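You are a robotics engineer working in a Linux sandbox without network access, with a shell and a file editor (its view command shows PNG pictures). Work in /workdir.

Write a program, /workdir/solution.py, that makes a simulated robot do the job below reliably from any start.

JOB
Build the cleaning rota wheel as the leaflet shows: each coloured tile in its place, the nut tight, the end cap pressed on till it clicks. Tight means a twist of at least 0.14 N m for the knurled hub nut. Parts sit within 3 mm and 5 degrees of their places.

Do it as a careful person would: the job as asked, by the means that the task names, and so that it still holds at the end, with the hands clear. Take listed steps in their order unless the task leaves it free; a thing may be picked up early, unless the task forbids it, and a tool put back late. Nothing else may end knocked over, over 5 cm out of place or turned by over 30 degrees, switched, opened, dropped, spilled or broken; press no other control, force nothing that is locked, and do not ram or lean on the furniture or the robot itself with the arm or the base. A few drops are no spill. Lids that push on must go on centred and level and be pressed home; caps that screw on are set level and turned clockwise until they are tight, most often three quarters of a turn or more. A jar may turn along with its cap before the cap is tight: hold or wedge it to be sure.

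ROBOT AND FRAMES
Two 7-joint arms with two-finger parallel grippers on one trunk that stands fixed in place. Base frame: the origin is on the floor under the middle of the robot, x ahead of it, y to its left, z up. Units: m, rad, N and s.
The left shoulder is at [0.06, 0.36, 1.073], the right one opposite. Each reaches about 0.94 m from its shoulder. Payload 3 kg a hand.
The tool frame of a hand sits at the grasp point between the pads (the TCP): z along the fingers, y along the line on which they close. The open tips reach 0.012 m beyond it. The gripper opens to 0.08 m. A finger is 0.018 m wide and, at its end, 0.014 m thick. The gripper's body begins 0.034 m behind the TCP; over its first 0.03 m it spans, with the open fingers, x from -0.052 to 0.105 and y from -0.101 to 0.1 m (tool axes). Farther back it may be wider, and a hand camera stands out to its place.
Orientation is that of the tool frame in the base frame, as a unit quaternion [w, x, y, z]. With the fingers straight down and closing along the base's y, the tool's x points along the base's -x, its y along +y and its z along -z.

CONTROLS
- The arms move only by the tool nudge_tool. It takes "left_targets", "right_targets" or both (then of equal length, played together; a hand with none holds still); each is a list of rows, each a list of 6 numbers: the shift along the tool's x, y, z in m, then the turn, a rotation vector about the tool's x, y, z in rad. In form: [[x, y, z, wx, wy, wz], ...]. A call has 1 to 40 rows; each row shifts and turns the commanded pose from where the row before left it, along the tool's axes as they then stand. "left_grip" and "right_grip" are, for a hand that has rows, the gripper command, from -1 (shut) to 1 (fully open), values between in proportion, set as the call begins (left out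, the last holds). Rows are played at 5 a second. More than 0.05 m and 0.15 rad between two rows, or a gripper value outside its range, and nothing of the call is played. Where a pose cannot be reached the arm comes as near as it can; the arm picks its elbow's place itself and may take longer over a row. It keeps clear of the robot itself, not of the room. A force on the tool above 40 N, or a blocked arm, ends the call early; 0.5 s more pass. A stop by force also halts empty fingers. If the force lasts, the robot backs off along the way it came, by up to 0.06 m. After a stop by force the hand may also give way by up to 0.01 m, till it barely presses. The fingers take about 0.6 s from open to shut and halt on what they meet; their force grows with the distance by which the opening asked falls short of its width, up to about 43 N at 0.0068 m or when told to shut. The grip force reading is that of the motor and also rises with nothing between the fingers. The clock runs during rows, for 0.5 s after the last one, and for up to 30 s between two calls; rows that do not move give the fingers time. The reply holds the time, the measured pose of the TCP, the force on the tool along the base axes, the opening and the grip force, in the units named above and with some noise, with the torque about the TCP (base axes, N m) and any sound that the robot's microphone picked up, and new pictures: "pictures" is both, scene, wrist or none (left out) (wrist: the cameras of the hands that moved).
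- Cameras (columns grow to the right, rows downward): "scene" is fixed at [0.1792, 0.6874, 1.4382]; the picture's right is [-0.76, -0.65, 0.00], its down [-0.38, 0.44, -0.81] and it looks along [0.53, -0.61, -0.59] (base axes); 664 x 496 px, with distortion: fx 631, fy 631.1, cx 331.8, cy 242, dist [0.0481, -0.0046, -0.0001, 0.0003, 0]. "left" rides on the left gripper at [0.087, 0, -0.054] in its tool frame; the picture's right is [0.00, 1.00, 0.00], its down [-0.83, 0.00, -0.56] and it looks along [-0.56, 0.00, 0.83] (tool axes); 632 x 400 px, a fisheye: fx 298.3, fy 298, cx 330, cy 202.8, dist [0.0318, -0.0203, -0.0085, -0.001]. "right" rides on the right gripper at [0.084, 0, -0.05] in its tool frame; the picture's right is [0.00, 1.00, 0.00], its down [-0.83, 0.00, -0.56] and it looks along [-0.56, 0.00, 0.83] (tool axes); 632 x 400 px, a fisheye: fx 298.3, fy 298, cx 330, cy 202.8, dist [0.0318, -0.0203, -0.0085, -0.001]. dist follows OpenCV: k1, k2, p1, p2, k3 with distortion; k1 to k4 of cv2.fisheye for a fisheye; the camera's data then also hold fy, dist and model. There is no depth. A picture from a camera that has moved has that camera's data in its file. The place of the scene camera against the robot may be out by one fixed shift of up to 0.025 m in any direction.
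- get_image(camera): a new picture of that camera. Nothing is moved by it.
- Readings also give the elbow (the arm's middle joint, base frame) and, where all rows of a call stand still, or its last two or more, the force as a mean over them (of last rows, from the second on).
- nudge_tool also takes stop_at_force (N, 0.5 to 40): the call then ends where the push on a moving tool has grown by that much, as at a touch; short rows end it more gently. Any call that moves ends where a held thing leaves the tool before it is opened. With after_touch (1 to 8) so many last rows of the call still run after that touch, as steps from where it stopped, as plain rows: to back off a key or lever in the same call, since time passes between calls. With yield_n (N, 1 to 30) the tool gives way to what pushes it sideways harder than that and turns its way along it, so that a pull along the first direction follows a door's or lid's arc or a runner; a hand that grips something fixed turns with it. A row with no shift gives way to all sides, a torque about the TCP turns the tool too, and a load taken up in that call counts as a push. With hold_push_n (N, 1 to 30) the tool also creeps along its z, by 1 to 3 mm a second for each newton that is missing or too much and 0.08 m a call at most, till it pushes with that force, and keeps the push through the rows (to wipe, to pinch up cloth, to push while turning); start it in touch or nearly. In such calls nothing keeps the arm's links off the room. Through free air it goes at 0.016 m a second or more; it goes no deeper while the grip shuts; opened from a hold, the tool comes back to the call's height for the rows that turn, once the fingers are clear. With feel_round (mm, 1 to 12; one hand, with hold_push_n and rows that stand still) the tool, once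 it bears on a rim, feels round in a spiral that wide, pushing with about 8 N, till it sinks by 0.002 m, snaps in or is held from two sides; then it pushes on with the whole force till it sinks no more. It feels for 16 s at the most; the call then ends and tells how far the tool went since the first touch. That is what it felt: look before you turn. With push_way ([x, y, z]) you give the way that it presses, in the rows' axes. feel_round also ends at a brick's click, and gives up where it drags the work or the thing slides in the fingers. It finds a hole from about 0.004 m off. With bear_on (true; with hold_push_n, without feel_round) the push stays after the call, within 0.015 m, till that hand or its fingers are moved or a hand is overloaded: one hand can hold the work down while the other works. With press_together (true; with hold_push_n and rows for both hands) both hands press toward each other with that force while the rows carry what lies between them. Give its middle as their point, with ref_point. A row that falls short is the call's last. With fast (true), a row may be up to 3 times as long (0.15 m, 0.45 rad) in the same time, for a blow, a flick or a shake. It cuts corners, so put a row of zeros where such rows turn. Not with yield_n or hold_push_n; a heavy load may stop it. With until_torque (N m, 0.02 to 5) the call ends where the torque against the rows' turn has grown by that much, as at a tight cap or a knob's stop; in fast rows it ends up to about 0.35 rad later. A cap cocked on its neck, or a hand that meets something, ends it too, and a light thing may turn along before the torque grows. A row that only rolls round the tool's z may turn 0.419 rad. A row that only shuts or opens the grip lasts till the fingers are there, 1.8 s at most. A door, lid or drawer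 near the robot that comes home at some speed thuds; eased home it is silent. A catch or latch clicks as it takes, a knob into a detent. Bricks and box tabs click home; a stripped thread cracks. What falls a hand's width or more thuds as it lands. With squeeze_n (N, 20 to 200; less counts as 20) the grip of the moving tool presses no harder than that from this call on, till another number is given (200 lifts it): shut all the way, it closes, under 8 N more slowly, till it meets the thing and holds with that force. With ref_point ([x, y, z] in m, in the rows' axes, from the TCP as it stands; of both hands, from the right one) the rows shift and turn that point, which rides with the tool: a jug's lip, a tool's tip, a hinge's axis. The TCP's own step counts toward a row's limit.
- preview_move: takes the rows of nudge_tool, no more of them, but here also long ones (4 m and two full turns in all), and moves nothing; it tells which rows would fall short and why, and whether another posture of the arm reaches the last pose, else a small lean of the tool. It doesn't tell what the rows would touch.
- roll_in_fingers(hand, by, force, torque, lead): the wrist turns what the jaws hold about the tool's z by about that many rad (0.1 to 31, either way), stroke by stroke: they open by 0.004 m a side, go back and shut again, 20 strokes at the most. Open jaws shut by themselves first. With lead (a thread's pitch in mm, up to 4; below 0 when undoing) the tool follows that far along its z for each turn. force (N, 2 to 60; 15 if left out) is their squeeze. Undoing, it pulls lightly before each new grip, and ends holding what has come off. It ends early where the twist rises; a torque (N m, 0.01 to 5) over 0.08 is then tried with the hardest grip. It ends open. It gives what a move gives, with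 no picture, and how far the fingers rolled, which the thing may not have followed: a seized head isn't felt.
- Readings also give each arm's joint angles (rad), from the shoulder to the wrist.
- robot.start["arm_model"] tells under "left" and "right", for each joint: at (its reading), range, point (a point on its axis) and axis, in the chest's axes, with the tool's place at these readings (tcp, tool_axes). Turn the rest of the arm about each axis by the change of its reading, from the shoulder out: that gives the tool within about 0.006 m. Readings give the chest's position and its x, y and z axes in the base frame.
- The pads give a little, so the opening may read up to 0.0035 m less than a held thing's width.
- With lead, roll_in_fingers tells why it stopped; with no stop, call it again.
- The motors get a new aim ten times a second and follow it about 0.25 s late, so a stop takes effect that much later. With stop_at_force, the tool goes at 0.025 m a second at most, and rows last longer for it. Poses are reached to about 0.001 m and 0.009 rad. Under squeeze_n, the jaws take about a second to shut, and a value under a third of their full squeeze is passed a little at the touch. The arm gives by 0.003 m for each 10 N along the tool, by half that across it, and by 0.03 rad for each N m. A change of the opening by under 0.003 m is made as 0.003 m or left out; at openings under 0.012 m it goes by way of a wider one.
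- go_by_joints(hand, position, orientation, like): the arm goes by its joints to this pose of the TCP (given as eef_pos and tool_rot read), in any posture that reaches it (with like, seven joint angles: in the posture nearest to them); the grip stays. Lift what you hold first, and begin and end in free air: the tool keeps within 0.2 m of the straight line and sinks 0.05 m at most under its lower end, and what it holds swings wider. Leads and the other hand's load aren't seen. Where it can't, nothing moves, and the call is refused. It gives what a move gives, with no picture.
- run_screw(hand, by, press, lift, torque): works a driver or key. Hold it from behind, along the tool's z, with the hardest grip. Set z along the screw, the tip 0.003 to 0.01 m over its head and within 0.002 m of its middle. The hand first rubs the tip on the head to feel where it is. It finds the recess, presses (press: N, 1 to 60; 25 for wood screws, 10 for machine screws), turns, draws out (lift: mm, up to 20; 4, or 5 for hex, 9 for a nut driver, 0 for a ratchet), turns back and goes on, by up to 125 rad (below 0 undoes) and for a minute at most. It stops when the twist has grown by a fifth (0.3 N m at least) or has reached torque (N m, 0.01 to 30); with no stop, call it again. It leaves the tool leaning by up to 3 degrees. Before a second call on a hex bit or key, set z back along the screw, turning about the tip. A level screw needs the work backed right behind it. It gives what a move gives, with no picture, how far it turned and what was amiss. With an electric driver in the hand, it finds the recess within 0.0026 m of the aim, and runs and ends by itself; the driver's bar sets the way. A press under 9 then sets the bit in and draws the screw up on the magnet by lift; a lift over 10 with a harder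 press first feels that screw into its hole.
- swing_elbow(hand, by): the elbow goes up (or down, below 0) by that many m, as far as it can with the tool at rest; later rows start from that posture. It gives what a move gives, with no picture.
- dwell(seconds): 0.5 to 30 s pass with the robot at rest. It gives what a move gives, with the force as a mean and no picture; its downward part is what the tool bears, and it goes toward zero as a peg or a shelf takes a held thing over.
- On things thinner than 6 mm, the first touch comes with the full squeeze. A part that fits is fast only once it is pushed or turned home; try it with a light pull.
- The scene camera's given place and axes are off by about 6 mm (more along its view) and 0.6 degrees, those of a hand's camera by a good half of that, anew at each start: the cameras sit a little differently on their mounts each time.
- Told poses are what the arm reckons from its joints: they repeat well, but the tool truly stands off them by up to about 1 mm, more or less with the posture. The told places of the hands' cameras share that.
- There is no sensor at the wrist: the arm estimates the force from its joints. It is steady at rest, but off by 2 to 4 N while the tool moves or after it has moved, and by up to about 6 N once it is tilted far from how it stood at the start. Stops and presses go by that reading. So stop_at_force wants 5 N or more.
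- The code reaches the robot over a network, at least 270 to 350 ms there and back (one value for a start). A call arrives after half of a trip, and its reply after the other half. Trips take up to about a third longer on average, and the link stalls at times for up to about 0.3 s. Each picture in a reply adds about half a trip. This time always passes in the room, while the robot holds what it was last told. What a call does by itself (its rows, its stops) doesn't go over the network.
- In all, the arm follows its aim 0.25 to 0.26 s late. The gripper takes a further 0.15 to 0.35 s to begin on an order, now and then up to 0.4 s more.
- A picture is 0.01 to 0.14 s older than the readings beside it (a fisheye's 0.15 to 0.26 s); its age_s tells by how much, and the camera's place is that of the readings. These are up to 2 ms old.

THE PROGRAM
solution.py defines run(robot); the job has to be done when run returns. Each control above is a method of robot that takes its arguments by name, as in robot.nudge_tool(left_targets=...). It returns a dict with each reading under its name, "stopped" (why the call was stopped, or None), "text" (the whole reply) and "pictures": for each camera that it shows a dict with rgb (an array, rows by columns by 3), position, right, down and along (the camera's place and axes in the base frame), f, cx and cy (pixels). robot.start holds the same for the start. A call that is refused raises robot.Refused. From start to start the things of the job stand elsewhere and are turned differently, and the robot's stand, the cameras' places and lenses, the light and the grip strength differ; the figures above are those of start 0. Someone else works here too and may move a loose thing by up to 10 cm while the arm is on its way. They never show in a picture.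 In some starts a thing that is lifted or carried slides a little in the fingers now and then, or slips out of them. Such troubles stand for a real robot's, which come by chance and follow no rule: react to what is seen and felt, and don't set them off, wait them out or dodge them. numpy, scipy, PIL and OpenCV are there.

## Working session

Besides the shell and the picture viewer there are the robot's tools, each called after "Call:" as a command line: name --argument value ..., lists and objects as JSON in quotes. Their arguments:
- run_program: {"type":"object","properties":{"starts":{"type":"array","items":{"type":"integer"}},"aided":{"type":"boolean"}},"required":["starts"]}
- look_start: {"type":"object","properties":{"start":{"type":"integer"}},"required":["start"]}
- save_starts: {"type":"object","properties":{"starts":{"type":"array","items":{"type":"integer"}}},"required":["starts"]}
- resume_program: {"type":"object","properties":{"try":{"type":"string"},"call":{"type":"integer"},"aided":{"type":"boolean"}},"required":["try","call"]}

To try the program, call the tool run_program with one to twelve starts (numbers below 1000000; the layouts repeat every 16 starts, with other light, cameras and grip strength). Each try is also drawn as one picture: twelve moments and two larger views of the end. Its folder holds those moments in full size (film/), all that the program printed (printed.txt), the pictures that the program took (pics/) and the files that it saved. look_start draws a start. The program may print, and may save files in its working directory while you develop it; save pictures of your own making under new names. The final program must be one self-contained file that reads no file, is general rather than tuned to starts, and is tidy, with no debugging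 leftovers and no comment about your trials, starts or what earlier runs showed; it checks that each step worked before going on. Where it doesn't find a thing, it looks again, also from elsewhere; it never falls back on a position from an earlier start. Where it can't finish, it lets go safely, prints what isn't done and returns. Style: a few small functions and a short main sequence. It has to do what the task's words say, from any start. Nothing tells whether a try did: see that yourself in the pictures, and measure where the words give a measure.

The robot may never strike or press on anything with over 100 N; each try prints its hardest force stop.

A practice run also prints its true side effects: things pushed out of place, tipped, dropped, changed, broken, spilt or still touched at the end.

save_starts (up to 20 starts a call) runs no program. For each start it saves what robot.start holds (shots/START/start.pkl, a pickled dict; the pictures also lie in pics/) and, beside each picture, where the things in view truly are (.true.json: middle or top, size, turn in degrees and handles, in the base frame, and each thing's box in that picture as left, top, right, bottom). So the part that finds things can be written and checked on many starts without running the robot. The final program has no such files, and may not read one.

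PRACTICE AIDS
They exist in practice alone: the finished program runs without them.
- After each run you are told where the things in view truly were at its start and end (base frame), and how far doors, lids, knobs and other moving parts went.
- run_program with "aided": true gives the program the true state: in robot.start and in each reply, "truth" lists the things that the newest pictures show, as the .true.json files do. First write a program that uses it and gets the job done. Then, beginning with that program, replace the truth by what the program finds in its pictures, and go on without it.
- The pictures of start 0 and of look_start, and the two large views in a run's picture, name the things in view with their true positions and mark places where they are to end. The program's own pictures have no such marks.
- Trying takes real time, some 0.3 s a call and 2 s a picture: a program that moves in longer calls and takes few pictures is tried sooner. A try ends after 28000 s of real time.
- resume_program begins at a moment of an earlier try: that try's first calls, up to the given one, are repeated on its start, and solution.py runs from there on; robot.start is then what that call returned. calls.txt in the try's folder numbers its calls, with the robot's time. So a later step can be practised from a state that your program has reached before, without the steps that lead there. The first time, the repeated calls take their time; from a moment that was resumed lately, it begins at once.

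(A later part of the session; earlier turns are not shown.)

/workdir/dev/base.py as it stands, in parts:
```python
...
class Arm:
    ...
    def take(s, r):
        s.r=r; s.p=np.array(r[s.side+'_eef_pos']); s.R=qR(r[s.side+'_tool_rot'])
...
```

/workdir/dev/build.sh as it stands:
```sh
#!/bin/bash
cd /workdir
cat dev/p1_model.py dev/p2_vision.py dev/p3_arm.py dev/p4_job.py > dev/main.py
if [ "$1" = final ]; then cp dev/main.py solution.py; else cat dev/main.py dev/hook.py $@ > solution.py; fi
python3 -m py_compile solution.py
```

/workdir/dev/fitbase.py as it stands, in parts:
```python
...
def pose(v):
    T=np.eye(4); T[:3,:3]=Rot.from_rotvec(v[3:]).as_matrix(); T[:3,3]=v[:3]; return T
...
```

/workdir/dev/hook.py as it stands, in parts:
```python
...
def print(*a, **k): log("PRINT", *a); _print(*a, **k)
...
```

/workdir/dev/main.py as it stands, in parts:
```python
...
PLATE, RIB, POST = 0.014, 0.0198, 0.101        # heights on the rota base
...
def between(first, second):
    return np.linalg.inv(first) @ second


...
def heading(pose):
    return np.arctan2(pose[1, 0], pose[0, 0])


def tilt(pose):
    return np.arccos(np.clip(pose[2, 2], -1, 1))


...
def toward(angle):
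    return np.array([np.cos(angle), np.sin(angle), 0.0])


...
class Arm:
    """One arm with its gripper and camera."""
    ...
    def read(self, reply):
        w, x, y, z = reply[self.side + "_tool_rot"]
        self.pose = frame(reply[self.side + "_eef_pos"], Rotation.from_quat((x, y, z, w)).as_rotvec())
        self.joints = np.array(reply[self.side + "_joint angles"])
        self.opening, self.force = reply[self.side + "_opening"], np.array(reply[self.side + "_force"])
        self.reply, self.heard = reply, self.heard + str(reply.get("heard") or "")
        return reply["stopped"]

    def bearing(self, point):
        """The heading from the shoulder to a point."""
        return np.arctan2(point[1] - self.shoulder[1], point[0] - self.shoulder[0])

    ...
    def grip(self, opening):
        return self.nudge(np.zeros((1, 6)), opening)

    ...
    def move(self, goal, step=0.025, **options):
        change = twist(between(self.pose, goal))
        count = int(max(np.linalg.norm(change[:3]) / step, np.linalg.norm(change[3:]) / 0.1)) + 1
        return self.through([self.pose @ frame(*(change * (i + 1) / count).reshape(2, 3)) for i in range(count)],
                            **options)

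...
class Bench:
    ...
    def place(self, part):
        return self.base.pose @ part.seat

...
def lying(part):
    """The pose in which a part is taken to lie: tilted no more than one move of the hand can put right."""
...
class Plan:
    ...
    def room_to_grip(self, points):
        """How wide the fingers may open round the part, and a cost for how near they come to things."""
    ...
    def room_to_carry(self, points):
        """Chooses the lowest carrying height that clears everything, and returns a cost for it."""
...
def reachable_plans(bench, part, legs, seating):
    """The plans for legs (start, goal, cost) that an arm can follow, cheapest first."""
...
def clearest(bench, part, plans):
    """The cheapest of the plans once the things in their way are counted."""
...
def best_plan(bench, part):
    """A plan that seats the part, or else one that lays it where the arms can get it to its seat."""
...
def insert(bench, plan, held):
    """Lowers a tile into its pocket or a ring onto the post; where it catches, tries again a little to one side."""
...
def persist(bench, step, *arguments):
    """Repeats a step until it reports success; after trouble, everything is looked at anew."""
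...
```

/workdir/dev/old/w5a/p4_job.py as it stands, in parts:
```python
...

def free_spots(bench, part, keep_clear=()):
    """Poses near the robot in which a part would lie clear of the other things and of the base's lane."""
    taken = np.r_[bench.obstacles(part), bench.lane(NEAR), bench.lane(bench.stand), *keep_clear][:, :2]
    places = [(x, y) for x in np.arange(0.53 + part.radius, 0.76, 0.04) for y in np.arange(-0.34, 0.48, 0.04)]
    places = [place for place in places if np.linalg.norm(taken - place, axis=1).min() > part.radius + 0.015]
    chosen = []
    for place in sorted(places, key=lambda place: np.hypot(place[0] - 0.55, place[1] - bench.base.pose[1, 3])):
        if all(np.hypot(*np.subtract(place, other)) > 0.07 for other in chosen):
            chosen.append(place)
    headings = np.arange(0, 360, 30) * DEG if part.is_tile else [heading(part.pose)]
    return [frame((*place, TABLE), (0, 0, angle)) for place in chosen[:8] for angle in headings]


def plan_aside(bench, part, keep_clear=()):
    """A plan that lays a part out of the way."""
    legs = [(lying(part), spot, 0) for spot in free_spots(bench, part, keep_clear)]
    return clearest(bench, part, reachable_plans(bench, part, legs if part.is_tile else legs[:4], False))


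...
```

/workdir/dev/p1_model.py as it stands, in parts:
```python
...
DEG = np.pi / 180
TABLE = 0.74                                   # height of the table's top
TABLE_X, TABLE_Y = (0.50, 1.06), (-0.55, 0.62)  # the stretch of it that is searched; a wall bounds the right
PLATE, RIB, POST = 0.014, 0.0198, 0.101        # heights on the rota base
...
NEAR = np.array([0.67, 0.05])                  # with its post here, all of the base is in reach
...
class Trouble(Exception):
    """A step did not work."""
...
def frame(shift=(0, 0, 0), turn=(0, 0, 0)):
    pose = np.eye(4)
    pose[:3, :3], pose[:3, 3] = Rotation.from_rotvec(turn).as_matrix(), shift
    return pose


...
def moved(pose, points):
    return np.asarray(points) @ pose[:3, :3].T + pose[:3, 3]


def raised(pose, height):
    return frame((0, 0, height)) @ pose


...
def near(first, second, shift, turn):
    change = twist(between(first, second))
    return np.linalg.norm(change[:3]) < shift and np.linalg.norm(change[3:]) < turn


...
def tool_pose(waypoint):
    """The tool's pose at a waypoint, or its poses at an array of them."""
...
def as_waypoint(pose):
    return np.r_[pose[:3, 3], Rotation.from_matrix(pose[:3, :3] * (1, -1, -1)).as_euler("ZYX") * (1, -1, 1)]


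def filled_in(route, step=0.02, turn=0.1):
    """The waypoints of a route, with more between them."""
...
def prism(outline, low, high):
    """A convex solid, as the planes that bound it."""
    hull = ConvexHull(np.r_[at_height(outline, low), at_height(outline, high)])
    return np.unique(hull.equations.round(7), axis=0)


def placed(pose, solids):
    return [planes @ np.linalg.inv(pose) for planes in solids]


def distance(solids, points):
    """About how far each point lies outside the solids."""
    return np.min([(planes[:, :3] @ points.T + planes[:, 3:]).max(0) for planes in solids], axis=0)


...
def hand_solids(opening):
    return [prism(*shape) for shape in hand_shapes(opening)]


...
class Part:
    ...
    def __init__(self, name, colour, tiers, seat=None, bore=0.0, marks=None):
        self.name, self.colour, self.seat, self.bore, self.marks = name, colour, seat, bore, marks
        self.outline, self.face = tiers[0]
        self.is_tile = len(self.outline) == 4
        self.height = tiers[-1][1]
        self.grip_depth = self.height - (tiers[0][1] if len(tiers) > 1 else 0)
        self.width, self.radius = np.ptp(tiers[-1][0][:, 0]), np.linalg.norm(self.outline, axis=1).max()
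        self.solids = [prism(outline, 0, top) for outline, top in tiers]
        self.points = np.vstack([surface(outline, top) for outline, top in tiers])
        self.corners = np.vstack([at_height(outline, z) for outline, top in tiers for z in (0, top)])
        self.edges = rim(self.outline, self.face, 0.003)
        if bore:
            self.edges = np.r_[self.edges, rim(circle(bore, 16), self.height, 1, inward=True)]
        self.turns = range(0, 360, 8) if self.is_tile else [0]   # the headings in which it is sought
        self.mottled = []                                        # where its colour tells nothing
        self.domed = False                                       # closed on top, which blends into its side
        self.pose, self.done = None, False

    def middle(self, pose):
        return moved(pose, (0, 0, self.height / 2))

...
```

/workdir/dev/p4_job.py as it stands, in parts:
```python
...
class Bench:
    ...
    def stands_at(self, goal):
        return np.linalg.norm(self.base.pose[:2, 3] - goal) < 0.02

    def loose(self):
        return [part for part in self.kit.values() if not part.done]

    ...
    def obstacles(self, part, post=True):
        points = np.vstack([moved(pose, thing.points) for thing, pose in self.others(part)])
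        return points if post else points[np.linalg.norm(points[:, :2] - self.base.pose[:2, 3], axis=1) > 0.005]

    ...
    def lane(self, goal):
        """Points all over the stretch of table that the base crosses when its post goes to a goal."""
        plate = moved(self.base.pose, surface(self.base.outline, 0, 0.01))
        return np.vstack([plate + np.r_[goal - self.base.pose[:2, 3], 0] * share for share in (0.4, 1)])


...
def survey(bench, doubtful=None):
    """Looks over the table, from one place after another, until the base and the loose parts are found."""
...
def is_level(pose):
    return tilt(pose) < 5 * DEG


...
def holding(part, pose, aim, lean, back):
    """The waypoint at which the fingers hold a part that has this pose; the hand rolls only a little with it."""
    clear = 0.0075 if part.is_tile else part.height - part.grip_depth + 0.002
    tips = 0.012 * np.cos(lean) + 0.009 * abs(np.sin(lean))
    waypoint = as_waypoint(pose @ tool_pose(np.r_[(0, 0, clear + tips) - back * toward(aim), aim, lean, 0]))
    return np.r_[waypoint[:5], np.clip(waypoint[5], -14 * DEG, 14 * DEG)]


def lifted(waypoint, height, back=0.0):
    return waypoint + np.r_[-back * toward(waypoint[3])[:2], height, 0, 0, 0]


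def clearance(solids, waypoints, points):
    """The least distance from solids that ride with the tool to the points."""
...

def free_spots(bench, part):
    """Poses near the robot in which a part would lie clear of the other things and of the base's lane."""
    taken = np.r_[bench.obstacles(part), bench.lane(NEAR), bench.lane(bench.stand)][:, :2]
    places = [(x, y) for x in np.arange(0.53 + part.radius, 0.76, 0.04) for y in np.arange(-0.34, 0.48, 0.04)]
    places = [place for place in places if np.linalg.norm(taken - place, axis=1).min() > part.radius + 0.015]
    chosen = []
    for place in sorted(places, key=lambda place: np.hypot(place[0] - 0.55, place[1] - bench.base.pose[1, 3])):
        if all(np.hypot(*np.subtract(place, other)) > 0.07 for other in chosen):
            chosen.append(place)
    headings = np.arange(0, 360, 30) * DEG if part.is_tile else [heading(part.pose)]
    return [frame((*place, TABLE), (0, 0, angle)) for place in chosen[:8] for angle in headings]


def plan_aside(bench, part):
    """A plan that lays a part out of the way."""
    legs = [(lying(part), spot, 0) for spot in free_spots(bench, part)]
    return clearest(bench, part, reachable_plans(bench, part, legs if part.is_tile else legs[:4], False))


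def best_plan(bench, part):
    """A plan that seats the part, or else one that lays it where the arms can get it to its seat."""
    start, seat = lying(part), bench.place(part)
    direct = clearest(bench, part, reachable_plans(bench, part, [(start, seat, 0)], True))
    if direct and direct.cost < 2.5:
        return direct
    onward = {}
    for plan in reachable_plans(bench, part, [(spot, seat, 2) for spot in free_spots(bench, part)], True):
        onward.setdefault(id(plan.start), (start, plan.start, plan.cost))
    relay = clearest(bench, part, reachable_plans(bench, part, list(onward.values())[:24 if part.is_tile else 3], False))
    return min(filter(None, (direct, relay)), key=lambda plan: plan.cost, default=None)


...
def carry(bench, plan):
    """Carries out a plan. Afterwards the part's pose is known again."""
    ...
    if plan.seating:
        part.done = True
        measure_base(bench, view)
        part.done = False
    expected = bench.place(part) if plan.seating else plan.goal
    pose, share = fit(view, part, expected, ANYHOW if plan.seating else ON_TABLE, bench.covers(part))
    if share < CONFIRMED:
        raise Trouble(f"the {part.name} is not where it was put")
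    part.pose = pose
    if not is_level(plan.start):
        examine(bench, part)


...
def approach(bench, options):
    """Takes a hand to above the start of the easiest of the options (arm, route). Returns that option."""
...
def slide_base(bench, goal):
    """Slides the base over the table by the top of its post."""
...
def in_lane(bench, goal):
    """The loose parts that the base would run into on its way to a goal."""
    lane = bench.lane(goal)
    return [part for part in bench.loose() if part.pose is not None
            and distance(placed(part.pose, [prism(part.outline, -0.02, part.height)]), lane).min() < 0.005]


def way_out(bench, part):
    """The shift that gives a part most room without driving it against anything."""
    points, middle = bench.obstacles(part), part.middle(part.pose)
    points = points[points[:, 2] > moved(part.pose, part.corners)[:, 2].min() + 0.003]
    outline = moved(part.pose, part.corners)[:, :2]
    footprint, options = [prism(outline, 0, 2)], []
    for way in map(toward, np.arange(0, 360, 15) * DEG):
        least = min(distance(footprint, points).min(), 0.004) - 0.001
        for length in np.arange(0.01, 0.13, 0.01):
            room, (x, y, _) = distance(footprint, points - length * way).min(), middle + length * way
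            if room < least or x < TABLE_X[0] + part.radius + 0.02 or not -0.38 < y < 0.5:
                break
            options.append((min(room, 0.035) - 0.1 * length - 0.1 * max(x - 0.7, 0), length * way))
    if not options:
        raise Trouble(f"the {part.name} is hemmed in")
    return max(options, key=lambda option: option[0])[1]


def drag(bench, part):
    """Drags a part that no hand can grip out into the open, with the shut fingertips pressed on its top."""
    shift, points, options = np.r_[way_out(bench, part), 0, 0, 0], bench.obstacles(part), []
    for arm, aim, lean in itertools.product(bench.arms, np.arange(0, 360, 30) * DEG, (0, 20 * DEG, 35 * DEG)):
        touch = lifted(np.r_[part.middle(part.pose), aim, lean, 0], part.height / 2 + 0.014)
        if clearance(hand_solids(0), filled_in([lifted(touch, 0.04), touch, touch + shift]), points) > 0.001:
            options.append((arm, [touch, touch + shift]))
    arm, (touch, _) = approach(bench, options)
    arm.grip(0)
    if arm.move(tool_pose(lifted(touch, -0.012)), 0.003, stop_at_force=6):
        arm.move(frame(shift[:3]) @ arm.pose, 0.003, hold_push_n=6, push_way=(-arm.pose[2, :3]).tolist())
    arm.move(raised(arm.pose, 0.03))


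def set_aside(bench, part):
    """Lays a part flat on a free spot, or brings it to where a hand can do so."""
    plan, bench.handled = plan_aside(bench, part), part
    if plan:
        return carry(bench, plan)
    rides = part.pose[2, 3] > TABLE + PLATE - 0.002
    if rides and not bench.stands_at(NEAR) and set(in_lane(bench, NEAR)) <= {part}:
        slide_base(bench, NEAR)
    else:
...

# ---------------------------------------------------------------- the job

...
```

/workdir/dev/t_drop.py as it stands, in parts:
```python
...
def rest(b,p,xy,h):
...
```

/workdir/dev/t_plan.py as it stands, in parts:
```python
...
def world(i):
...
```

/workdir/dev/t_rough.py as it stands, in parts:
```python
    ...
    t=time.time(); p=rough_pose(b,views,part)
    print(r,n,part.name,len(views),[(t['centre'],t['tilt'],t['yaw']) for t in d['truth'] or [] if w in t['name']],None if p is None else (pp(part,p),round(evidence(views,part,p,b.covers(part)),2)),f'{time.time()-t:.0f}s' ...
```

```bash
cd /workdir; grep -v "fit#\|go_by" runs/024_start1/log.txt | cut -c1-250 | sed -n '1,140p' | grep -v "nudge [lr] [0-9]*  t="
```

```text
[0] > survey blue tile
[7] > examine blue tile
[26] > free_pose blue tile
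[26] < free_pose middle [ 659.24 -101.79  749.5 ] tilt 4 toward -104 h -109 TRUE [([0.659, -0.102, 0.748], 0, -19.0)] match 0.81 views 5 cpu 2.3
[26] < examine middle [ 659.54 -101.41  747.99] tilt 3 toward -125 h -109 TRUE [([0.659, -0.102, 0.748], 0, -19.0)] cpu 2.8
[26] < survey {'blue': [660.0, -101.0], 'yellow': [588.0, 289.0], 'red': [763.0, 316.0], 'purple': [582.0, -165.0], 'green': [695.0, 313.0], 'orange': [772.0, -167.0], 'spacer': [846.0, -132.0], 'wheel': [901.0, 373.0], 'disc': [824.0, -285.0], 'coll
[26] > mount blue tile
[26] > best_plan blue tile
[26] < best_plan None cpu 1.2
[26] > plan_aside blue tile
[26] < plan_aside None cpu 0.7
[26] > drag blue tile
[26] > way_out blue tile
[26] < way_out [ 2.59 -9.66  0.  ] cpu 0.0
[30]   . nudge r 1 {'right_grip': -1.0} t=205.2 [0.66, -0.1018, 0.8004] F [0.2, 0.8, 1.8] op 0.0  
[31]   . nudge r 15 {'stop_at_force': 6} t=209.1 [0.6611, -0.1015, 0.7682] F [-0.3, 0.0, 0.5] op 0.0  stopped in row 14 (right hand): the force on the tool changed by as much as was asked; the commanded pose now lies on the row's line, as far along a
[32]   . nudge r 4 {'hold_push_n': 6, 'push_way': [-0.0019335352269701542, 0.0005144084403015835, 0.9999979984107381]} t=210.7 [0.6632, -0.1103, 0.7682] F [-1.0, 2.8, 4.8] op 0.0  
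[33] < drag <class 'NoneType'> cpu 0.3
[33] > survey blue tile
[43] > examine blue tile
[63] > free_pose blue tile
[63] < free_pose middle [ 661.33 -110.53  749.68] tilt 2 toward -78 h -109 TRUE [([0.662, -0.111, 0.748], 0, -19.0)] match 0.82 views 5 cpu 1.7
[63] < examine middle [ 662.16 -110.21  748.  ] tilt 1 toward -145 h -109 TRUE [([0.662, -0.111, 0.748], 0, -19.0)] cpu 2.3
[63] < survey {'blue': [662.0, -110.0], 'yellow': [588.0, 289.0], 'red': [763.0, 316.0], 'purple': [582.0, -166.0], 'green': [695.0, 312.0], 'orange': [772.0, -167.0], 'spacer': [845.0, -133.0], 'wheel': [901.0, 373.0], 'disc': [824.0, -285.0], 'coll
[63] < mount checkpoint 63 cpu 14.8
[63] > mount blue tile
[63] > best_plan blue tile
[63] < best_plan left take [ 0.65 -0.11  0.76] aim -19->24 lean 35->35 roll 0 back 0.010 open 0.051 lift 0.04 seating True goal [ 0.73 -0.01] cost 6.7 q [ 0.61  0.65  0.03  1.72 -0.81  0.26 -2.11] cpu 1.9
[63] > plan_aside blue tile
[63] < plan_aside left take [ 0.66 -0.11  0.76] aim -19->-0 lean 15->15 roll 0 back 0.000 open 0.051 lift 0.07 seating False goal [0.59 0.46] cost 5.7 q [ 0.69  0.73 -0.02  1.49 -0.12  0.69 -2.71] cpu 1.0
[68]   . nudge l 1 {'left_grip': 0.28} t=306.0 [0.6625, -0.1094, 0.8119] F [0.1, 0.5, -0.5] op 0.0509  
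[71]   . nudge l 5 {'stop_at_force': 9} t=310.5 [0.6603, -0.1094, 0.7607] F [0.1, 0.7, -0.3] op 0.0509  
[72]   . nudge l 1 {'left_grip': -1.0} t=312.3 [0.6603, -0.1094, 0.7609] F [0.2, 0.5, -0.2] op 0.0432  
[73] > put_back
[74]   . nudge l 1 {'left_grip': 0.33} t=317.7 [0.6247, 0.1766, 0.8319] F [0.1, -1.6, 0.3] op 0.0528  
[75] < put_back <class 'NoneType'> cpu 0.0
[75] PRINT the blue tile slipped out on its way; looking again
[75] > survey blue tile
[93] > rough_pose blue tile
[93] < rough_pose middle [626. 142. 763.] tilt 0 toward 0 h -104 TRUE [([0.631, 0.135, 0.767], 0, -11.0)] cpu 43.1
[93] > examine blue tile
[108] > free_pose blue tile
[108] < free_pose middle [629.43 135.63 765.38] tilt 2 toward 8 h -101 TRUE [([0.631, 0.135, 0.767], 0, -11.0)] match 0.79 views 5 cpu 1.6
[108] < examine middle [630.05 136.34 767.31] tilt 0 toward -38 h -100 TRUE [([0.631, 0.135, 0.767], 0, -11.0)] cpu 2.3
[108] < survey {'blue': [630.0, 136.0], 'yellow': [588.0, 289.0], 'red': [763.0, 316.0], 'purple': [582.0, -165.0], 'green': [695.0, 312.0], 'orange': [772.0, -167.0], 'spacer': [846.0, -132.0], 'wheel': [901.0, 373.0], 'disc': [824.0, -285.0], 'coll
[108] > mount blue tile
[108] > best_plan blue tile
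[108] < best_plan right take [0.61 0.14 0.78] aim -10->24 lean 30->30 roll -0 back 0.016 open 0.060 lift 0.04 seating True goal [ 0.73 -0.01] cost 0.3 q [ 1.1   0.67 -0.38  1.61 -0.36  0.63 -1.86] cpu 0.1
[112]   . nudge r 1 {'right_grip': 0.505} t=454.3 [0.614, 0.1392, 0.8326] F [0.8, 2.8, 2.4] op 0.0602  
[115]   . nudge r 5 {'stop_at_force': 9} t=458.7 [0.6147, 0.1383, 0.7824] F [-0.3, 3.4, 2.5] op 0.0602  
[116]   . nudge r 1 {'right_grip': -1.0} t=460.6 [0.6147, 0.1383, 0.7824] F [-0.4, 3.4, 2.4] op 0.0432  
[117] > insert
[119]   . nudge r 2 {'stop_at_force': 10} t=467.9 [0.7198, -0.0224, 0.7856] F [-0.1, 1.1, 0.8] op 0.0432  
[120]   . nudge r 1 {'stop_at_force': 10} t=468.9 [0.719, -0.0224, 0.786] F [1.4, 1.5, 0.6] op 0.0432  
[121]   . nudge r 5 {'stop_at_force': 6} t=470.8 [0.7191, -0.0222, 0.7775] F [0.5, 2.3, 1.6] op 0.0432  
[121] < insert <class 'numpy.ndarray'> cpu 0.1
[122]   . nudge r 1 {'right_grip': 0.33} t=472.3 [0.7196, -0.0221, 0.7776] F [0.3, 2.0, 1.7] op 0.0531  
[124] in_place blue tile True [ 0.08  0.16 -0.1 ] r[-0.25 -0.63  0.46]
[124] < mount checkpoint 124 cpu 0.4
[124] === DRAG collar [([0.866, 0.107, 0.745], 0, -105.0)]
[124] > drag brass collar
[124] > way_out brass collar
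[124] < way_out [ 2.59 -9.66  0.  ] cpu 0.1
[129]   . nudge l 1 {'left_grip': -1.0} t=489.5 [0.8655, 0.1101, 0.7938] F [-1.0, 1.0, -0.6] op 0.0  
[130]   . nudge l 14 {'stop_at_force': 6} t=492.8 [0.8664, 0.1096, 0.7649] F [0.7, -0.5, 0.9] op 0.0  stopped in row 12 (left hand): the force on the tool changed by as much as was asked; the commanded pose now lies on the row's line, as far along as
[131]   . nudge l 4 {'hold_push_n': 6, 'push_way': [-0.5723330370346671, 0.0005999298082118989, 0.8200210575362683]} t=494.4 [0.8697, 0.101, 0.7648] F [0.8, 1.8, 4.6] op 0.0  
[132] < drag <class 'NoneType'> cpu 0.4
[132] > survey
[135] < survey {'blue': [735.0, -15.0], 'yellow': [586.0, 287.0], 'red': [763.0, 316.0], 'purple': [582.0, -166.0], 'green': [695.0, 312.0], 'orange': [772.0, -167.0], 'spacer': [846.0, -133.0], 'wheel': [901.0, 373.0], 'disc': [824.0, -285.0], 'coll
[135] === DRAGGED collar [([0.87, 0.098, 0.745], 0, -105.0)]
[135] === DRAG wheel [([0.902, 0.369, 0.749], 0, -72.0)]
[135] > drag room number wheel
[135] > way_out room number wheel
[135] < way_out [-10.   0.   0.] cpu 0.1
[138]   . nudge l 1 {'left_grip': -1.0} t=513.0 [0.9018, 0.3728, 0.8031] F [1.1, -2.2, -0.7] op 0.0  
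[139]   . nudge l 15 {'stop_at_force': 6} t=516.4 [0.9008, 0.3727, 0.7739] F [1.3, -1.4, 0.8] op 0.0  stopped in row 13 (left hand): the force on the tool changed by as much as was asked; the commanded pose now lies on the row's line, as far along as
[140]   . nudge l 4 {'hold_push_n': 6, 'push_way': [-0.5738976458996602, -0.003211681166197655, 0.8189207392262785]} t=518.0 [0.8926, 0.3733, 0.7738] F [2.9, -1.3, 5.2] op 0.0  
[141] < drag <class 'NoneType'> cpu 0.3
[141] > survey
[144] < survey {'blue': [735.0, -15.0], 'yellow': [586.0, 287.0], 'red': [763.0, 316.0], 'purple': [582.0, -166.0], 'green': [695.0, 312.0], 'orange': [772.0, -167.0], 'spacer': [846.0, -133.0], 'wheel': [893.0, 372.0], 'disc': [823.0, -285.0], 'coll
[144] === DRAGGED wheel [([0.894, 0.368, 0.749], 0, -72.0)]
[144] === DRAG cap [([0.618, -0.334, 0.748], 0, -109.0)]
[144] > drag end cap
[144] > way_out end cap
[144] < way_out [10.  0.  0.] cpu 0.1
[148]   . nudge r 1 {'right_grip': -1.0} t=542.3 [0.6183, -0.3331, 0.7993] F [0.0, 0.3, 0.6] op 0.0  
[149]   . nudge r 14 {'stop_at_force': 6} t=545.7 [0.6184, -0.3328, 0.7694] F [1.0, 2.0, -0.3] op 0.0  stopped in row 13 (right hand): the force on the tool changed by as much as was asked; the commanded pose now lies on the row's line, as far along 
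[150]   . nudge r 4 {'hold_push_n': 6, 'push_way': [0.0019325391784308645, -0.0005161440041768546, 0.999997999441844]} t=547.3 [0.6292, -0.3331, 0.7691] F [-2.4, 2.0, 6.7] op 0.0  
[151] < drag <class 'NoneType'> cpu 0.3
[151] > survey
[155] < survey {'blue': [735.0, -15.0], 'yellow': [586.0, 287.0], 'red': [763.0, 316.0], 'purple': [582.0, -165.0], 'green': [695.0, 312.0], 'orange': [772.0, -167.0], 'spacer': [846.0, -133.0], 'wheel': [893.0, 373.0], 'disc': [824.0, -285.0], 'coll
[155] === DRAGGED cap [([0.629, -0.334, 0.748], 0, -109.0)]
[156] END cpu 111.149291709
```

```bash
cd /workdir; cat dev/t_drop.py; cat dev/t_plan.py; python3 - <<'E'
def sub(f,a,b):
    s=open(f).read(); assert s.count(a)==1,(f,a,s.count(a)); open(f,'w').write(s.replace(a,b))
def cut(f,a,b,new):
    s=open(f).read(); i=s.index(a); j=s.index(b,i); open(f,'w').write(s[:i]+new+s[j:])
M,V,J='dev/p1_model.py','dev/p2_vision.py','dev/p4_job.py'
sub(J,'''def free_spots(bench, part):''','''def free_spots(bench, part, keep_clear=()):''')
sub(J,"bench.lane(bench.stand)][:, :2]","bench.lane(bench.stand), *keep_clear][:, :2]")
sub(J,"def plan_aside(bench, part):","def plan_aside(bench, part, keep_clear=()):")
sub(J,"for spot in free_spots(bench, part)]\n    return","for spot in free_spots(bench, part, keep_clear)]\n    return")
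cut(J,"def way_out(","# ---------------------------------------------------------------- the job",'''def way_out(bench, part):
    """The shift that gives a part most room without driving it against anything; none if it has most where it is."""
    points, corners = bench.obstacles(part), moved(part.pose, part.corners)
    points, footprint = points[points[:, 2] > corners[:, 2].min() + 0.003], [prism(corners[:, :2], 0, 2)]
    present = distance(footprint, points).min()
    options = [(min(present, 0.035) + 0.001, np.zeros(3))]
    for way in map(toward, np.arange(0, 360, 15) * DEG):
        for length in np.arange(0.01, 0.13, 0.01):
            room, (x, y, _) = distance(footprint, points - length * way).min(), corners.mean(0) + length * way
            if room < min(present, 0.004) - 0.001 or x < TABLE_X[0] + part.radius + 0.02 or not -0.38 < y < 0.5:
                break
            options.append((min(room, 0.035) - 0.05 * length - 0.2 * length * way[0] * (x > 0.7), length * way))
    return max(options, key=lambda option: option[0])[1]


def drag(bench, part, shift):
    """Drags a part with the shut fingertips pressed on its top."""
    points, options = bench.obstacles(part), []
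    for aim, lean in itertools.product(np.arange(0, 360, 30) * DEG, (0, 20 * DEG, 35 * DEG)):
        touch = lifted(np.r_[part.middle(part.pose), aim, lean, 0], part.height / 2 + 0.014)
        route = [touch, touch + np.r_[shift, 0, 0, 0]]
        if clearance(hand_solids(0), filled_in([lifted(touch, 0.04), *route]), points) > 0.001:
            options += [(arm, route) for arm in bench.arms]
    arm, (touch, _) = approach(bench, options)
    arm.grip(0)
    if arm.move(tool_pose(lifted(touch, -0.012)), 0.003, stop_at_force=6):
        arm.move(frame(shift) @ arm.pose, 0.003, hold_push_n=6, push_way=(-arm.pose[2, :3]).tolist())
    arm.move(raised(arm.pose, 0.03))


def make_way(bench, part):
    """Lays the nearest neighbour of a part aside."""
    around = [other for other in bench.loose() if other is not part and other.pose is not None]
    gaps = [distance(placed(other.pose, other.solids), moved(part.pose, part.points)).min() for other in around]
    for gap, other in sorted(zip(gaps, around), key=lambda pair: pair[0]):
        plan = gap < 0.05 and plan_aside(bench, other, [moved(part.pose, part.points * 2)])
        if plan:
            return carry(bench, plan)
    raise Trouble(f"no hand can get at the {part.name}")


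def set_aside(bench, part):
    """Lays a part flat on a free spot, or does what lets a hand get at it."""
    plan, bench.handled = plan_aside(bench, part), part
    if plan:
        return carry(bench, plan)
    rides, shift = part.pose[2, 3] > TABLE + PLATE - 0.002, way_out(bench, part)
    if rides and not bench.stands_at(NEAR) and set(in_lane(bench, NEAR)) <= {part}:
        slide_base(bench, NEAR)
    elif shift.any():
        drag(bench, part, shift)
    else:
        return make_way(bench, part)
    survey(bench, part)


''')
sub('dev/hook.py',"'drag', ","'drag', 'make_way', ")
E
dev/build.sh
```

```text
"""offline: random landings along the carry route; can the planner cope?"""
import sys; sys.path.insert(0,'/workdir/dev')
from t_plan import *
from scipy.optimize import linprog
def rest(b,p,xy,h):
    pts=b.obstacles(p); flat=frame((*xy,0),(0,0,h))
    loc=moved(np.linalg.inv(flat),pts); loc=loc[distance([prism(p.outline,-1,2)],loc)<0]
    loc=np.r_[loc,at_height(p.outline,TABLE)]
    r=linprog([1,0,0],A_ub=-np.c_[np.ones(len(loc)),loc[:,:2]],b_ub=-loc[:,2],bounds=[(None,None)]*3)
    z,a,c=r.x; n=np.array([-a,-c,1]); n/=np.linalg.norm(n); ax=np.cross((0,0,1),n); ang=np.arccos(n[2])
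    if loc[:,2].max()-TABLE>0.07: return None
    R=frame(turn=ax/(np.linalg.norm(ax)+1e-12)*ang)
    pose=flat@frame((0,0,z))@R
    for _ in range(200):
        q=moved(np.linalg.inv(pose),pts)
        if distance(p.solids,q).min()>-0.0007 and moved(pose,p.corners)[:,2].min()>TABLE-0.0003: break
        pose=raised(pose,0.0005)
    return pose
def decide(b,p):
    pl=best_plan(b,p) if is_level(p.pose) else None
    if pl and pl.cost<6: return pl,'plan'
    pa=plan_aside(b,p)
    return (pl,'costly') if pl else (pa,'aside') if pa else (None,'NONE')
if __name__=='__main__':
  rng=np.random.default_rng(int(sys.argv[1])); fails=[]
  for n in range(int(sys.argv[2])):
    i=rng.integers(16); b=world(i); names=list(b.kit); k=rng.choice(sys.argv[3].split(',') if len(sys.argv)>3 else names)
    for m in names[:names.index(k)]: b.kit[m].done=True
    if names.index(k)>=5 and k!='cap' and b.base.pose[0,3]>0.70: b.base.pose[:2,3]=NEAR
    p=b.kit[k]; pl=best_plan(b,p)
    if pl and not pl.seating and rng.random()<0.6: p.pose=pl.goal; pl=best_plan(b,p)
    if pl is None: print(i,k,'no first plan'); continue
    way=filled_in(pl.route()); w=way[rng.integers(len(way))]
    held=between(tool_pose(pl.take),pl.start); at=tool_pose(w)@held
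    pose=rest(b,p,at[:2,3]+rng.normal(0,0.012,2),heading(at)+rng.normal(0,0.2))
    if pose is None or tilt(pose)>65*DEG: continue
    p.pose=pose; t=time.time(); pl,how=decide(b,p); loc=between(b.base.pose,pose)
    print(i,k,'at',(loc[:3,3]*1e3).round(),'tilt %.0f'%(tilt(pose)/DEG),how,'' if pl is None else '%.1f'%pl.cost,'%.0fs'%(time.time()-t),flush=True)
    if pl is None: fails.append((i,k,pose,b.base.pose))
  pickle.dump(fails,open(f'/tmp/fails{sys.argv[1]}.pkl','wb'))
import sys,pickle,json,time,types
exec(open('dev/main.py').read())
np.set_printoptions(precision=2,suppress=True,linewidth=200)
NAME=dict(room='wheel',week='disc',brass='collar',knurled='nut',end='cap',rota='base')
def world(i):
    st=pickle.load(open(f'shots/{i}/start.pkl','rb'))
    T={NAME.get(t['name'].split()[0],t['name'].split()[0]):t for t in json.load(open(f'shots/{i}/pics/000_scene.true.json'))['things']}
    b=Bench(types.SimpleNamespace(start=st))
    b.base.pose=frame((*T['base']['centre'][:2],TABLE),(0,0,(T['base']['yaw']+90)*DEG))@frame((0.012,0,0))
    b.stand=b.base.pose[:2,3].copy()
    for k,p in b.kit.items(): p.pose=frame((*T[k]['centre'][:2],TABLE),(0,0,(T[k]['yaw']+(-90 if p.is_tile else 90))*DEG))
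    b.leaflet.pose=next(guesses(View(st['pictures']['left'],b.arms[0]),b.leaflet,[]),None)
    return b
if __name__=='__main__':
  for i in map(int,sys.argv[1:]):
    b=world(i); line=f'{i}: '; t0=time.time()
    for k,p in b.kit.items():
        if k=='orange' and b.base.pose[0,3]>0.68: b.base.pose[0,3]=0.67
        if k=='cap': b.base.pose[0,3]=b.stand[0]
        line+=f'\n   {k}:' if k in('purple','spacer','collar') else f' | {k}:'
        for n in range(3):
            pl=best_plan(b,p)
            line+=('NONE' if pl is None else f" {pl.arm.side[0]} {wrapped(pl.take[3])/DEG:.0f}>{(wrapped(pl.take[3])+pl.put[3]-pl.take[3])/DEG:.0f} l{pl.take[4]/DEG:.0f} o{(pl.opening-p.width)*1e3:.0f} h{pl.lift*1e3:.0f} c{pl.cost:.1f}")
            if pl is None or pl.seating: break
            p.pose=pl.goal; line+=f' @{pl.goal[:2,3]}'
        p.done=True
    print(line,'%.0fs'%(time.time()-t0),flush=True)
```

```bash
cd /workdir; cat > dev/t_sim.py <<'E'
"""offline: random landings / moved parts, then the real decision logic with the motions mocked"""
import sys; sys.path.insert(0,'/workdir/dev')
import t_plan; from t_plan import *
from t_drop import rest
G=t_plan.__dict__; steps=[]
def m_carry(b,plan):
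    p=plan.part; steps.append(('seat' if plan.seating else 'aside')+f':{p.name.split()[0]}({plan.cost:.0f})'); b.handled=p
    p.pose=b.place(p) if plan.seating else plan.goal
def m_slide(b,goal):
    over=[(arm,[np.r_[b.base.pose[:2,3],TABLE+POST+.004,arm.bearing(b.base.pose[:3,3])+aim*DEG,lean*DEG,0]]) for arm in b.arms for lean in (0,35) for aim in ((-15,15) if lean else (135,180,225))]
    approach(b,over); steps.append('slide'); sh=np.r_[goal-b.base.pose[:2,3],0]
    for p in b.loose():
        if p.pose[2,3]>TABLE+0.012: p.pose=frame(sh)@p.pose
    b.base.pose[:2,3]=goal
_drag=drag
def m_drag(b,p,shift):
    _drag(b,p,shift); steps.append(f'drag{(shift[:2]*1e3).round()}')
    q=rest(b,p,p.pose[:2,3]+shift[:2],heading(p.pose)); p.pose=q if q is not None else p.pose
G.update(carry=m_carry,slide_base=m_slide,drag=m_drag,survey=lambda *a:None,print=lambda *a:steps.append('!'+a[0][:34]))
Arm.travel=lambda s,*a:True; Arm.grip=Arm.move=lambda *a,**k:None; Arm.park=lambda s:None
import builtins; print=builtins.print
def case(seed):
    rng=np.random.default_rng(seed); steps.clear()
    i=rng.integers(16); b=world(i); names=list(b.kit); k=rng.choice(names)
    for m in names[:names.index(k)]: b.kit[m].done=True
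    if names.index(k)>5 and k!='cap' and b.base.pose[0,3]>0.70: b.base.pose[:2,3]=NEAR
    p=b.kit[k]
    if rng.random()<0.25:
        for _ in range(50):
            pose=frame((*(p.pose[:2,3]+rng.uniform(0.03,0.1)*toward(rng.uniform(0,7))[:2]),TABLE),(0,0,heading(p.pose)+rng.uniform(-.5,.5)))
            if distance(placed(pose,[prism(p.outline,-1,0.06)]),b.obstacles(p)).min()>0.002 and pose[0,3]-p.radius>0.5: break
        else: return None
        kind='moved'
    else:
        pl=best_plan(b,p)
        if pl and not pl.seating and rng.random()<0.6: p.pose=pl.goal; pl=best_plan(b,p)
        if pl is None: return None
        way=filled_in(pl.route()); w=way[rng.integers(len(way))]
        held=between(tool_pose(pl.take),pl.start); at=tool_pose(w)@held
        pose=rest(b,p,at[:2,3]+rng.normal(0,0.012 if p.is_tile else 0.025,2),heading(at)+rng.normal(0,0.2)); kind='drop'
        if pose is None or tilt(pose)>65*DEG: return None
    p.pose=pose
    return b,p,f'{seed} L{i} {k} {kind} at {(between(b.base.pose,pose)[:3,3]*1e3).round()} tilt {tilt(pose)/DEG:.0f}'
if __name__=='__main__':
  seeds=range(int(sys.argv[1]),int(sys.argv[2])) if len(sys.argv)==3 else map(int,sys.argv[2:])
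  for seed in seeds:
    t=time.time(); c=case(seed)
    if c is None: continue
    b,p,text=c
    try: persist(b,mount,p); res='ok'
    except Trouble as e: res='FAIL '+str(e)
    print(text,res,' '.join(steps[:9]),len(steps),f'{time.time()-t:.0f}s',flush=True)
E
export OMP_NUM_THREADS=1 OPENBLAS_NUM_THREADS=1; (timeout 560 python3 dev/t_sim.py 0 300 > /tmp/s0.txt 2>&1 &) ; timeout 560 python3 dev/t_sim.py 300 600 > /tmp/s1.txt 2>&1; cat /tmp/s0.txt /tmp/s1.txt | wc -l; cat /tmp/s0.txt /tmp/s1.txt | grep -v " [123] [0-9]*s$" | cut -c1-260
```

```text
311
16 L8 spacer drop at [ -2. -41.  14.] tilt 0 FAIL no hand can get at the spacer bush drag[5. 9.] !no hand can get at the spacer bush !no hand can get at the spacer bush !no hand can get at the spacer bush !no hand can get at the spacer bush !no hand can get at
126 L4 blue drop at [ -23. -132.   14.] tilt 32 FAIL the work makes no headway aside:blue(6) aside:blue(3) aside:blue(3) aside:blue(3) aside:blue(3) aside:blue(3) aside:blue(3) aside:blue(3) aside:blue(3) 25 28s
149 L4 blue drop at [ -38. -158.    9.] tilt 13 FAIL the work makes no headway drag[-58. -16.] slide aside:blue(19) aside:blue(4) aside:blue(4) aside:blue(4) aside:blue(4) aside:blue(4) aside:blue(4) 25 28s
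306 L13 blue drop at [ -51. -168.    7.] tilt 18 FAIL the work makes no headway aside:blue(2) aside:blue(2) aside:blue(2) aside:blue(2) aside:blue(2) aside:blue(2) aside:blue(2) aside:blue(2) aside:blue(2) 25 30s
327 L6 wheel moved at [307. 279.   0.] tilt 0 FAIL no hand can get there !no hand can get there; looking aga !no hand can get there; looking aga !no hand can get there; looking aga !no hand can get there; looking aga !no hand can get there; looking aga !no han
337 L5 blue drop at [ -59. -124.   16.] tilt 17 FAIL the work makes no headway aside:blue(4) aside:purple(0) slide aside:blue(4) aside:blue(4) aside:blue(4) aside:blue(4) aside:blue(4) aside:blue(4) 25 31s
391 L2 blue drop at [ -20. -180.    0.] tilt 0 ok slide drag[19. -5.] aside:blue(4) seat:blue(0) 4 11s
443 L2 blue drop at [ -38. -159.    0.] tilt 0 ok slide aside:purple(0) drag[-15. -26.] seat:blue(1) 4 14s
445 L3 spacer moved at [218. -89.   0.] tilt 0 FAIL no hand can get there !no hand can get there; looking aga !no hand can get there; looking aga !no hand can get there; looking aga !no hand can get there; looking aga !no hand can get there; looking aga !no ha
```

```bash
cd /workdir; cat > /tmp/d.py <<'E'
import sys; sys.path.insert(0,'/workdir/dev')
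from t_sim import *
def desc(pl): return None if pl is None else f"{pl.arm.side} take {pl.take[:2]} aim {pl.take[3]/DEG:.0f}>{pl.put[3]/DEG:.0f} lean {pl.take[4]/DEG:.0f} open {pl.opening:.3f} lift {pl.lift} seat {pl.seating} goal {pl.goal[:2,3]} cost {pl.cost:.1f}"
for seed in 126,306:
    b,p,t=case(seed); print(t, b.base.pose[:2,3])
    m_carry(b,plan_aside(b,p))
    for n in range(3):
        pls=reachable_plans(b,p,[(lying(p),b.place(p),0)],True); print('  reachable',[desc(x) for x in pls[:2]])
        print('  direct',desc(clearest(b,p,pls))); pl=best_plan(b,p); print('  best',desc(pl)); m_carry(b,pl)
    print([s[:2,3] for s in free_spots(b,p)[::12]])
b,p,t=case(16); print(t)
for n in range(2):
  pls=reachable_plans(b,p,[(lying(p),b.place(p),0)],True)+reachable_plans(b,p,[(lying(p),s,0) for s in free_spots(b,p)[:1]],False); pts=b.obstacles(p)
  r=[(x.room_to_grip(pts),x.room_to_carry(pts),desc(x)) for x in pls]; print(len(r),[x for x in r if np.isfinite(x[0][1])][:5])
  p.pose=frame((0.005,0.009,0))@p.pose
E
python3 /tmp/d.py; grep -h "is not where it was" runs/0[12]*/printed.txt | sort | uniq -c
```

```text
126 L4 blue drop at [ -23. -132.   14.] tilt 32 [0.75 0.06]
  reachable ['left take [0.7  0.46] aim 0>32 lean 25 open 0.080 lift 0.04 seat True goal [ 0.79 -0.01] cost 1.5', 'left take [0.7  0.46] aim 0>32 lean 30 open 0.080 lift 0.04 seat True goal [ 0.79 -0.01] cost 1.6']
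  direct left take [0.7  0.46] aim 0>32 lean 25 open 0.060 lift 0.12100000000000001 seat True goal [ 0.79 -0.01] cost 4.3
  best left take [0.71 0.46] aim -180>-180 lean 15 open 0.060 lift 0.04 seat False goal [0.71 0.46] cost 3.5
  reachable ['left take [0.7  0.46] aim 0>32 lean 25 open 0.080 lift 0.04 seat True goal [ 0.79 -0.01] cost 1.5', 'left take [0.7  0.46] aim 0>32 lean 30 open 0.080 lift 0.04 seat True goal [ 0.79 -0.01] cost 1.6']
  direct left take [0.7  0.46] aim 0>32 lean 25 open 0.060 lift 0.12100000000000001 seat True goal [ 0.79 -0.01] cost 4.3
  best left take [0.71 0.46] aim -180>-180 lean 15 open 0.060 lift 0.04 seat False goal [0.71 0.46] cost 3.5
  reachable ['left take [0.7  0.46] aim 0>32 lean 25 open 0.080 lift 0.04 seat True goal [ 0.79 -0.01] cost 1.5', 'left take [0.7  0.46] aim 0>32 lean 30 open 0.080 lift 0.04 seat True goal [ 0.79 -0.01] cost 1.6']
  direct left take [0.7  0.46] aim 0>32 lean 25 open 0.060 lift 0.12100000000000001 seat True goal [ 0.79 -0.01] cost 4.3
  best left take [0.71 0.46] aim -180>-180 lean 15 open 0.060 lift 0.04 seat False goal [0.71 0.46] cost 3.5
[array([0.63, 0.46]), array([0.71, 0.46])]
306 L13 blue drop at [ -51. -168.    7.] tilt 18 [0.7  0.07]
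  reachable ['left take [0.57 0.46] aim -0>30 lean 20 open 0.080 lift 0.04 seat True goal [ 0.74 -0.01] cost 1.2', 'left take [0.58 0.46] aim -0>30 lean 25 open 0.080 lift 0.04 seat True goal [ 0.74 -0.01] cost 1.6']
  direct left take [0.57 0.46] aim -0>30 lean 20 open 0.060 lift 0.12100000000000001 seat True goal [ 0.74 -0.01] cost 4.0
  best left take [0.59 0.46] aim 180>210 lean 15 open 0.060 lift 0.04 seat False goal [0.75 0.46] cost 2.5
  reachable ['left take [0.74 0.45] aim 30>30 lean 30 open 0.080 lift 0.04 seat True goal [ 0.74 -0.01] cost 0.3', 'left take [0.74 0.45] aim 30>30 lean 25 open 0.080 lift 0.04 seat True goal [ 0.74 -0.01] cost 0.6']
  direct left take [0.74 0.45] aim 30>30 lean 30 open 0.060 lift 0.12100000000000001 seat True goal [ 0.74 -0.01] cost 3.2
  best left take [0.75 0.46] aim 30>30 lean 15 open 0.060 lift 0.04 seat False goal [0.75 0.46] cost 2.4
  reachable ['left take [0.74 0.45] aim 30>30 lean 30 open 0.080 lift 0.04 seat True goal [ 0.74 -0.01] cost 0.3', 'left take [0.74 0.45] aim 30>30 lean 25 open 0.080 lift 0.04 seat True goal [ 0.74 -0.01] cost 0.6']
  direct left take [0.74 0.45] aim 30>30 lean 30 open 0.060 lift 0.12100000000000001 seat True goal [ 0.74 -0.01] cost 3.2
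  best left take [0.75 0.46] aim 30>30 lean 15 open 0.060 lift 0.04 seat False goal [0.75 0.46] cost 2.4
[array([0.59, 0.46]), array([0.67, 0.46]), array([0.75, 0.46])]
16 L8 spacer drop at [ -2. -41.  14.] tilt 0
290 []
289 [((np.float64(0.0456), np.float64(7.02494436833736)), 0.0, 'right take [0.67 0.02] aim 79>63 lean 15 open 0.080 lift 0.04 seat False goal [ 0.55 -0.1 ] cost 1.6')]
      1 Stopped because the hub nut is not where it was. Not done: hub nut not in place, end cap not in place, nut not tight, cap not clicked on.
      5 the base is not where it was; looking again
      3 the blue tile is not where it was; looking again
      1 the brass collar is not where it was; looking again
      2 the end cap is not where it was; looking again
      5 the hub nut is not where it was; looking again
      4 the purple tile is not where it was; looking again
      1 the spacer bush is not where it was put; looking again
      1 the spacer bush is not where it was; looking again
      3 the yellow tile is not where it was; looking again
```

```bash
cd /workdir; python3 - <<'E'
def sub(f,a,b):
    s=open(f).read(); assert s.count(a)==1,(f,a,s.count(a)); open(f,'w').write(s.replace(a,b))
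def cut(f,a,b,new):
    s=open(f).read(); i=s.index(a); j=s.index(b,i); open(f,'w').write(s[:i]+new+s[j:])
M,V,J='dev/p1_model.py','dev/p2_vision.py','dev/p4_job.py'
sub(M,"        self.grip_depth = self.height - (tiers[0][1] if len(tiers) > 1 else 0)\n",
      "        self.grip_from = 0.0075 if self.height > 0.017 or self.is_tile else 0.002   # the fingertips stay above this\n")
sub(M,"        self.pose, self.done = None, False\n","        self.pose, self.done = None, False\n        self.stopovers = []                                      # where it has been laid down on its way\n")
sub(J,'''    clear = 0.0075 if part.is_tile else part.height - part.grip_depth + 0.002
    tips = 0.012 * np.cos(lean) + 0.009 * abs(np.sin(lean))
    waypoint = as_waypoint(pose @ tool_pose(np.r_[(0, 0, clear + tips) - back''','''    tips = 0.012 * np.cos(lean) + 0.009 * abs(np.sin(lean))
    waypoint = as_waypoint(pose @ tool_pose(np.r_[(0, 0, part.grip_from + tips) - back''')
cut(J,"    if direct and direct.cost < 2.5:","        onward.setdefault",'''    if direct and direct.cost < 2.5 + 4 * len(part.stopovers):
        return direct
    spots = [spot for spot in free_spots(bench, part) if not any(near(spot, old, 0.03, 0.8) for old in part.stopovers)]
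    onward = {}
    for plan in reachable_plans(bench, part, [(spot, seat, 2) for spot in spots], True):
''')
sub(J,'''    part.pose = pose
    if not is_level(plan.start):''','''    part.pose = pose
    part.stopovers += [pose] * (not plan.seating)
    if not is_level(plan.start):''')
sub(J,"(0, 20 * DEG, 35 * DEG)):","np.array([0, 20, 35, 55]) * DEG):")
sub('dev/t_sim.py',"    p.pose=b.place(p) if plan.seating else plan.goal","    p.pose=b.place(p) if plan.seating else plan.goal; p.stopovers+=[p.pose]*(not plan.seating)")
E
dev/build.sh; grep -n grip_depth dev/*.py
export OMP_NUM_THREADS=1 OPENBLAS_NUM_THREADS=1; python3 dev/t_sim.py x 16 126 149 306 327 337 445 | cut -c1-250
```

```text
16 L8 spacer drop at [ -2. -41.  14.] tilt 0 ok drag[5. 9.] seat:spacer(6) 2 11s
126 L4 blue drop at [ -23. -132.   14.] tilt 32 ok aside:blue(6) seat:blue(4) 2 1s
149 L4 blue drop at [ -38. -158.    9.] tilt 13 ok drag[-58. -16.] slide aside:blue(19) seat:blue(5) 4 3s
306 L13 blue drop at [ -51. -168.    7.] tilt 18 ok aside:blue(2) seat:blue(4) 2 1s
327 L6 wheel moved at [307. 279.   0.] tilt 0 FAIL no hand can get there !no hand can get there; looking aga !no hand can get there; looking aga !no hand can get there; looking aga !no hand can get there; looking aga !no hand can get there; looking a
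337 L5 blue drop at [ -59. -124.   16.] tilt 17 ok aside:blue(4) aside:purple(0) slide seat:blue(5) 4 4s
445 L3 spacer moved at [218. -89.   0.] tilt 0 FAIL no hand can get there !no hand can get there; looking aga !no hand can get there; looking aga !no hand can get there; looking aga !no hand can get there; looking aga !no hand can get there; looking 
```

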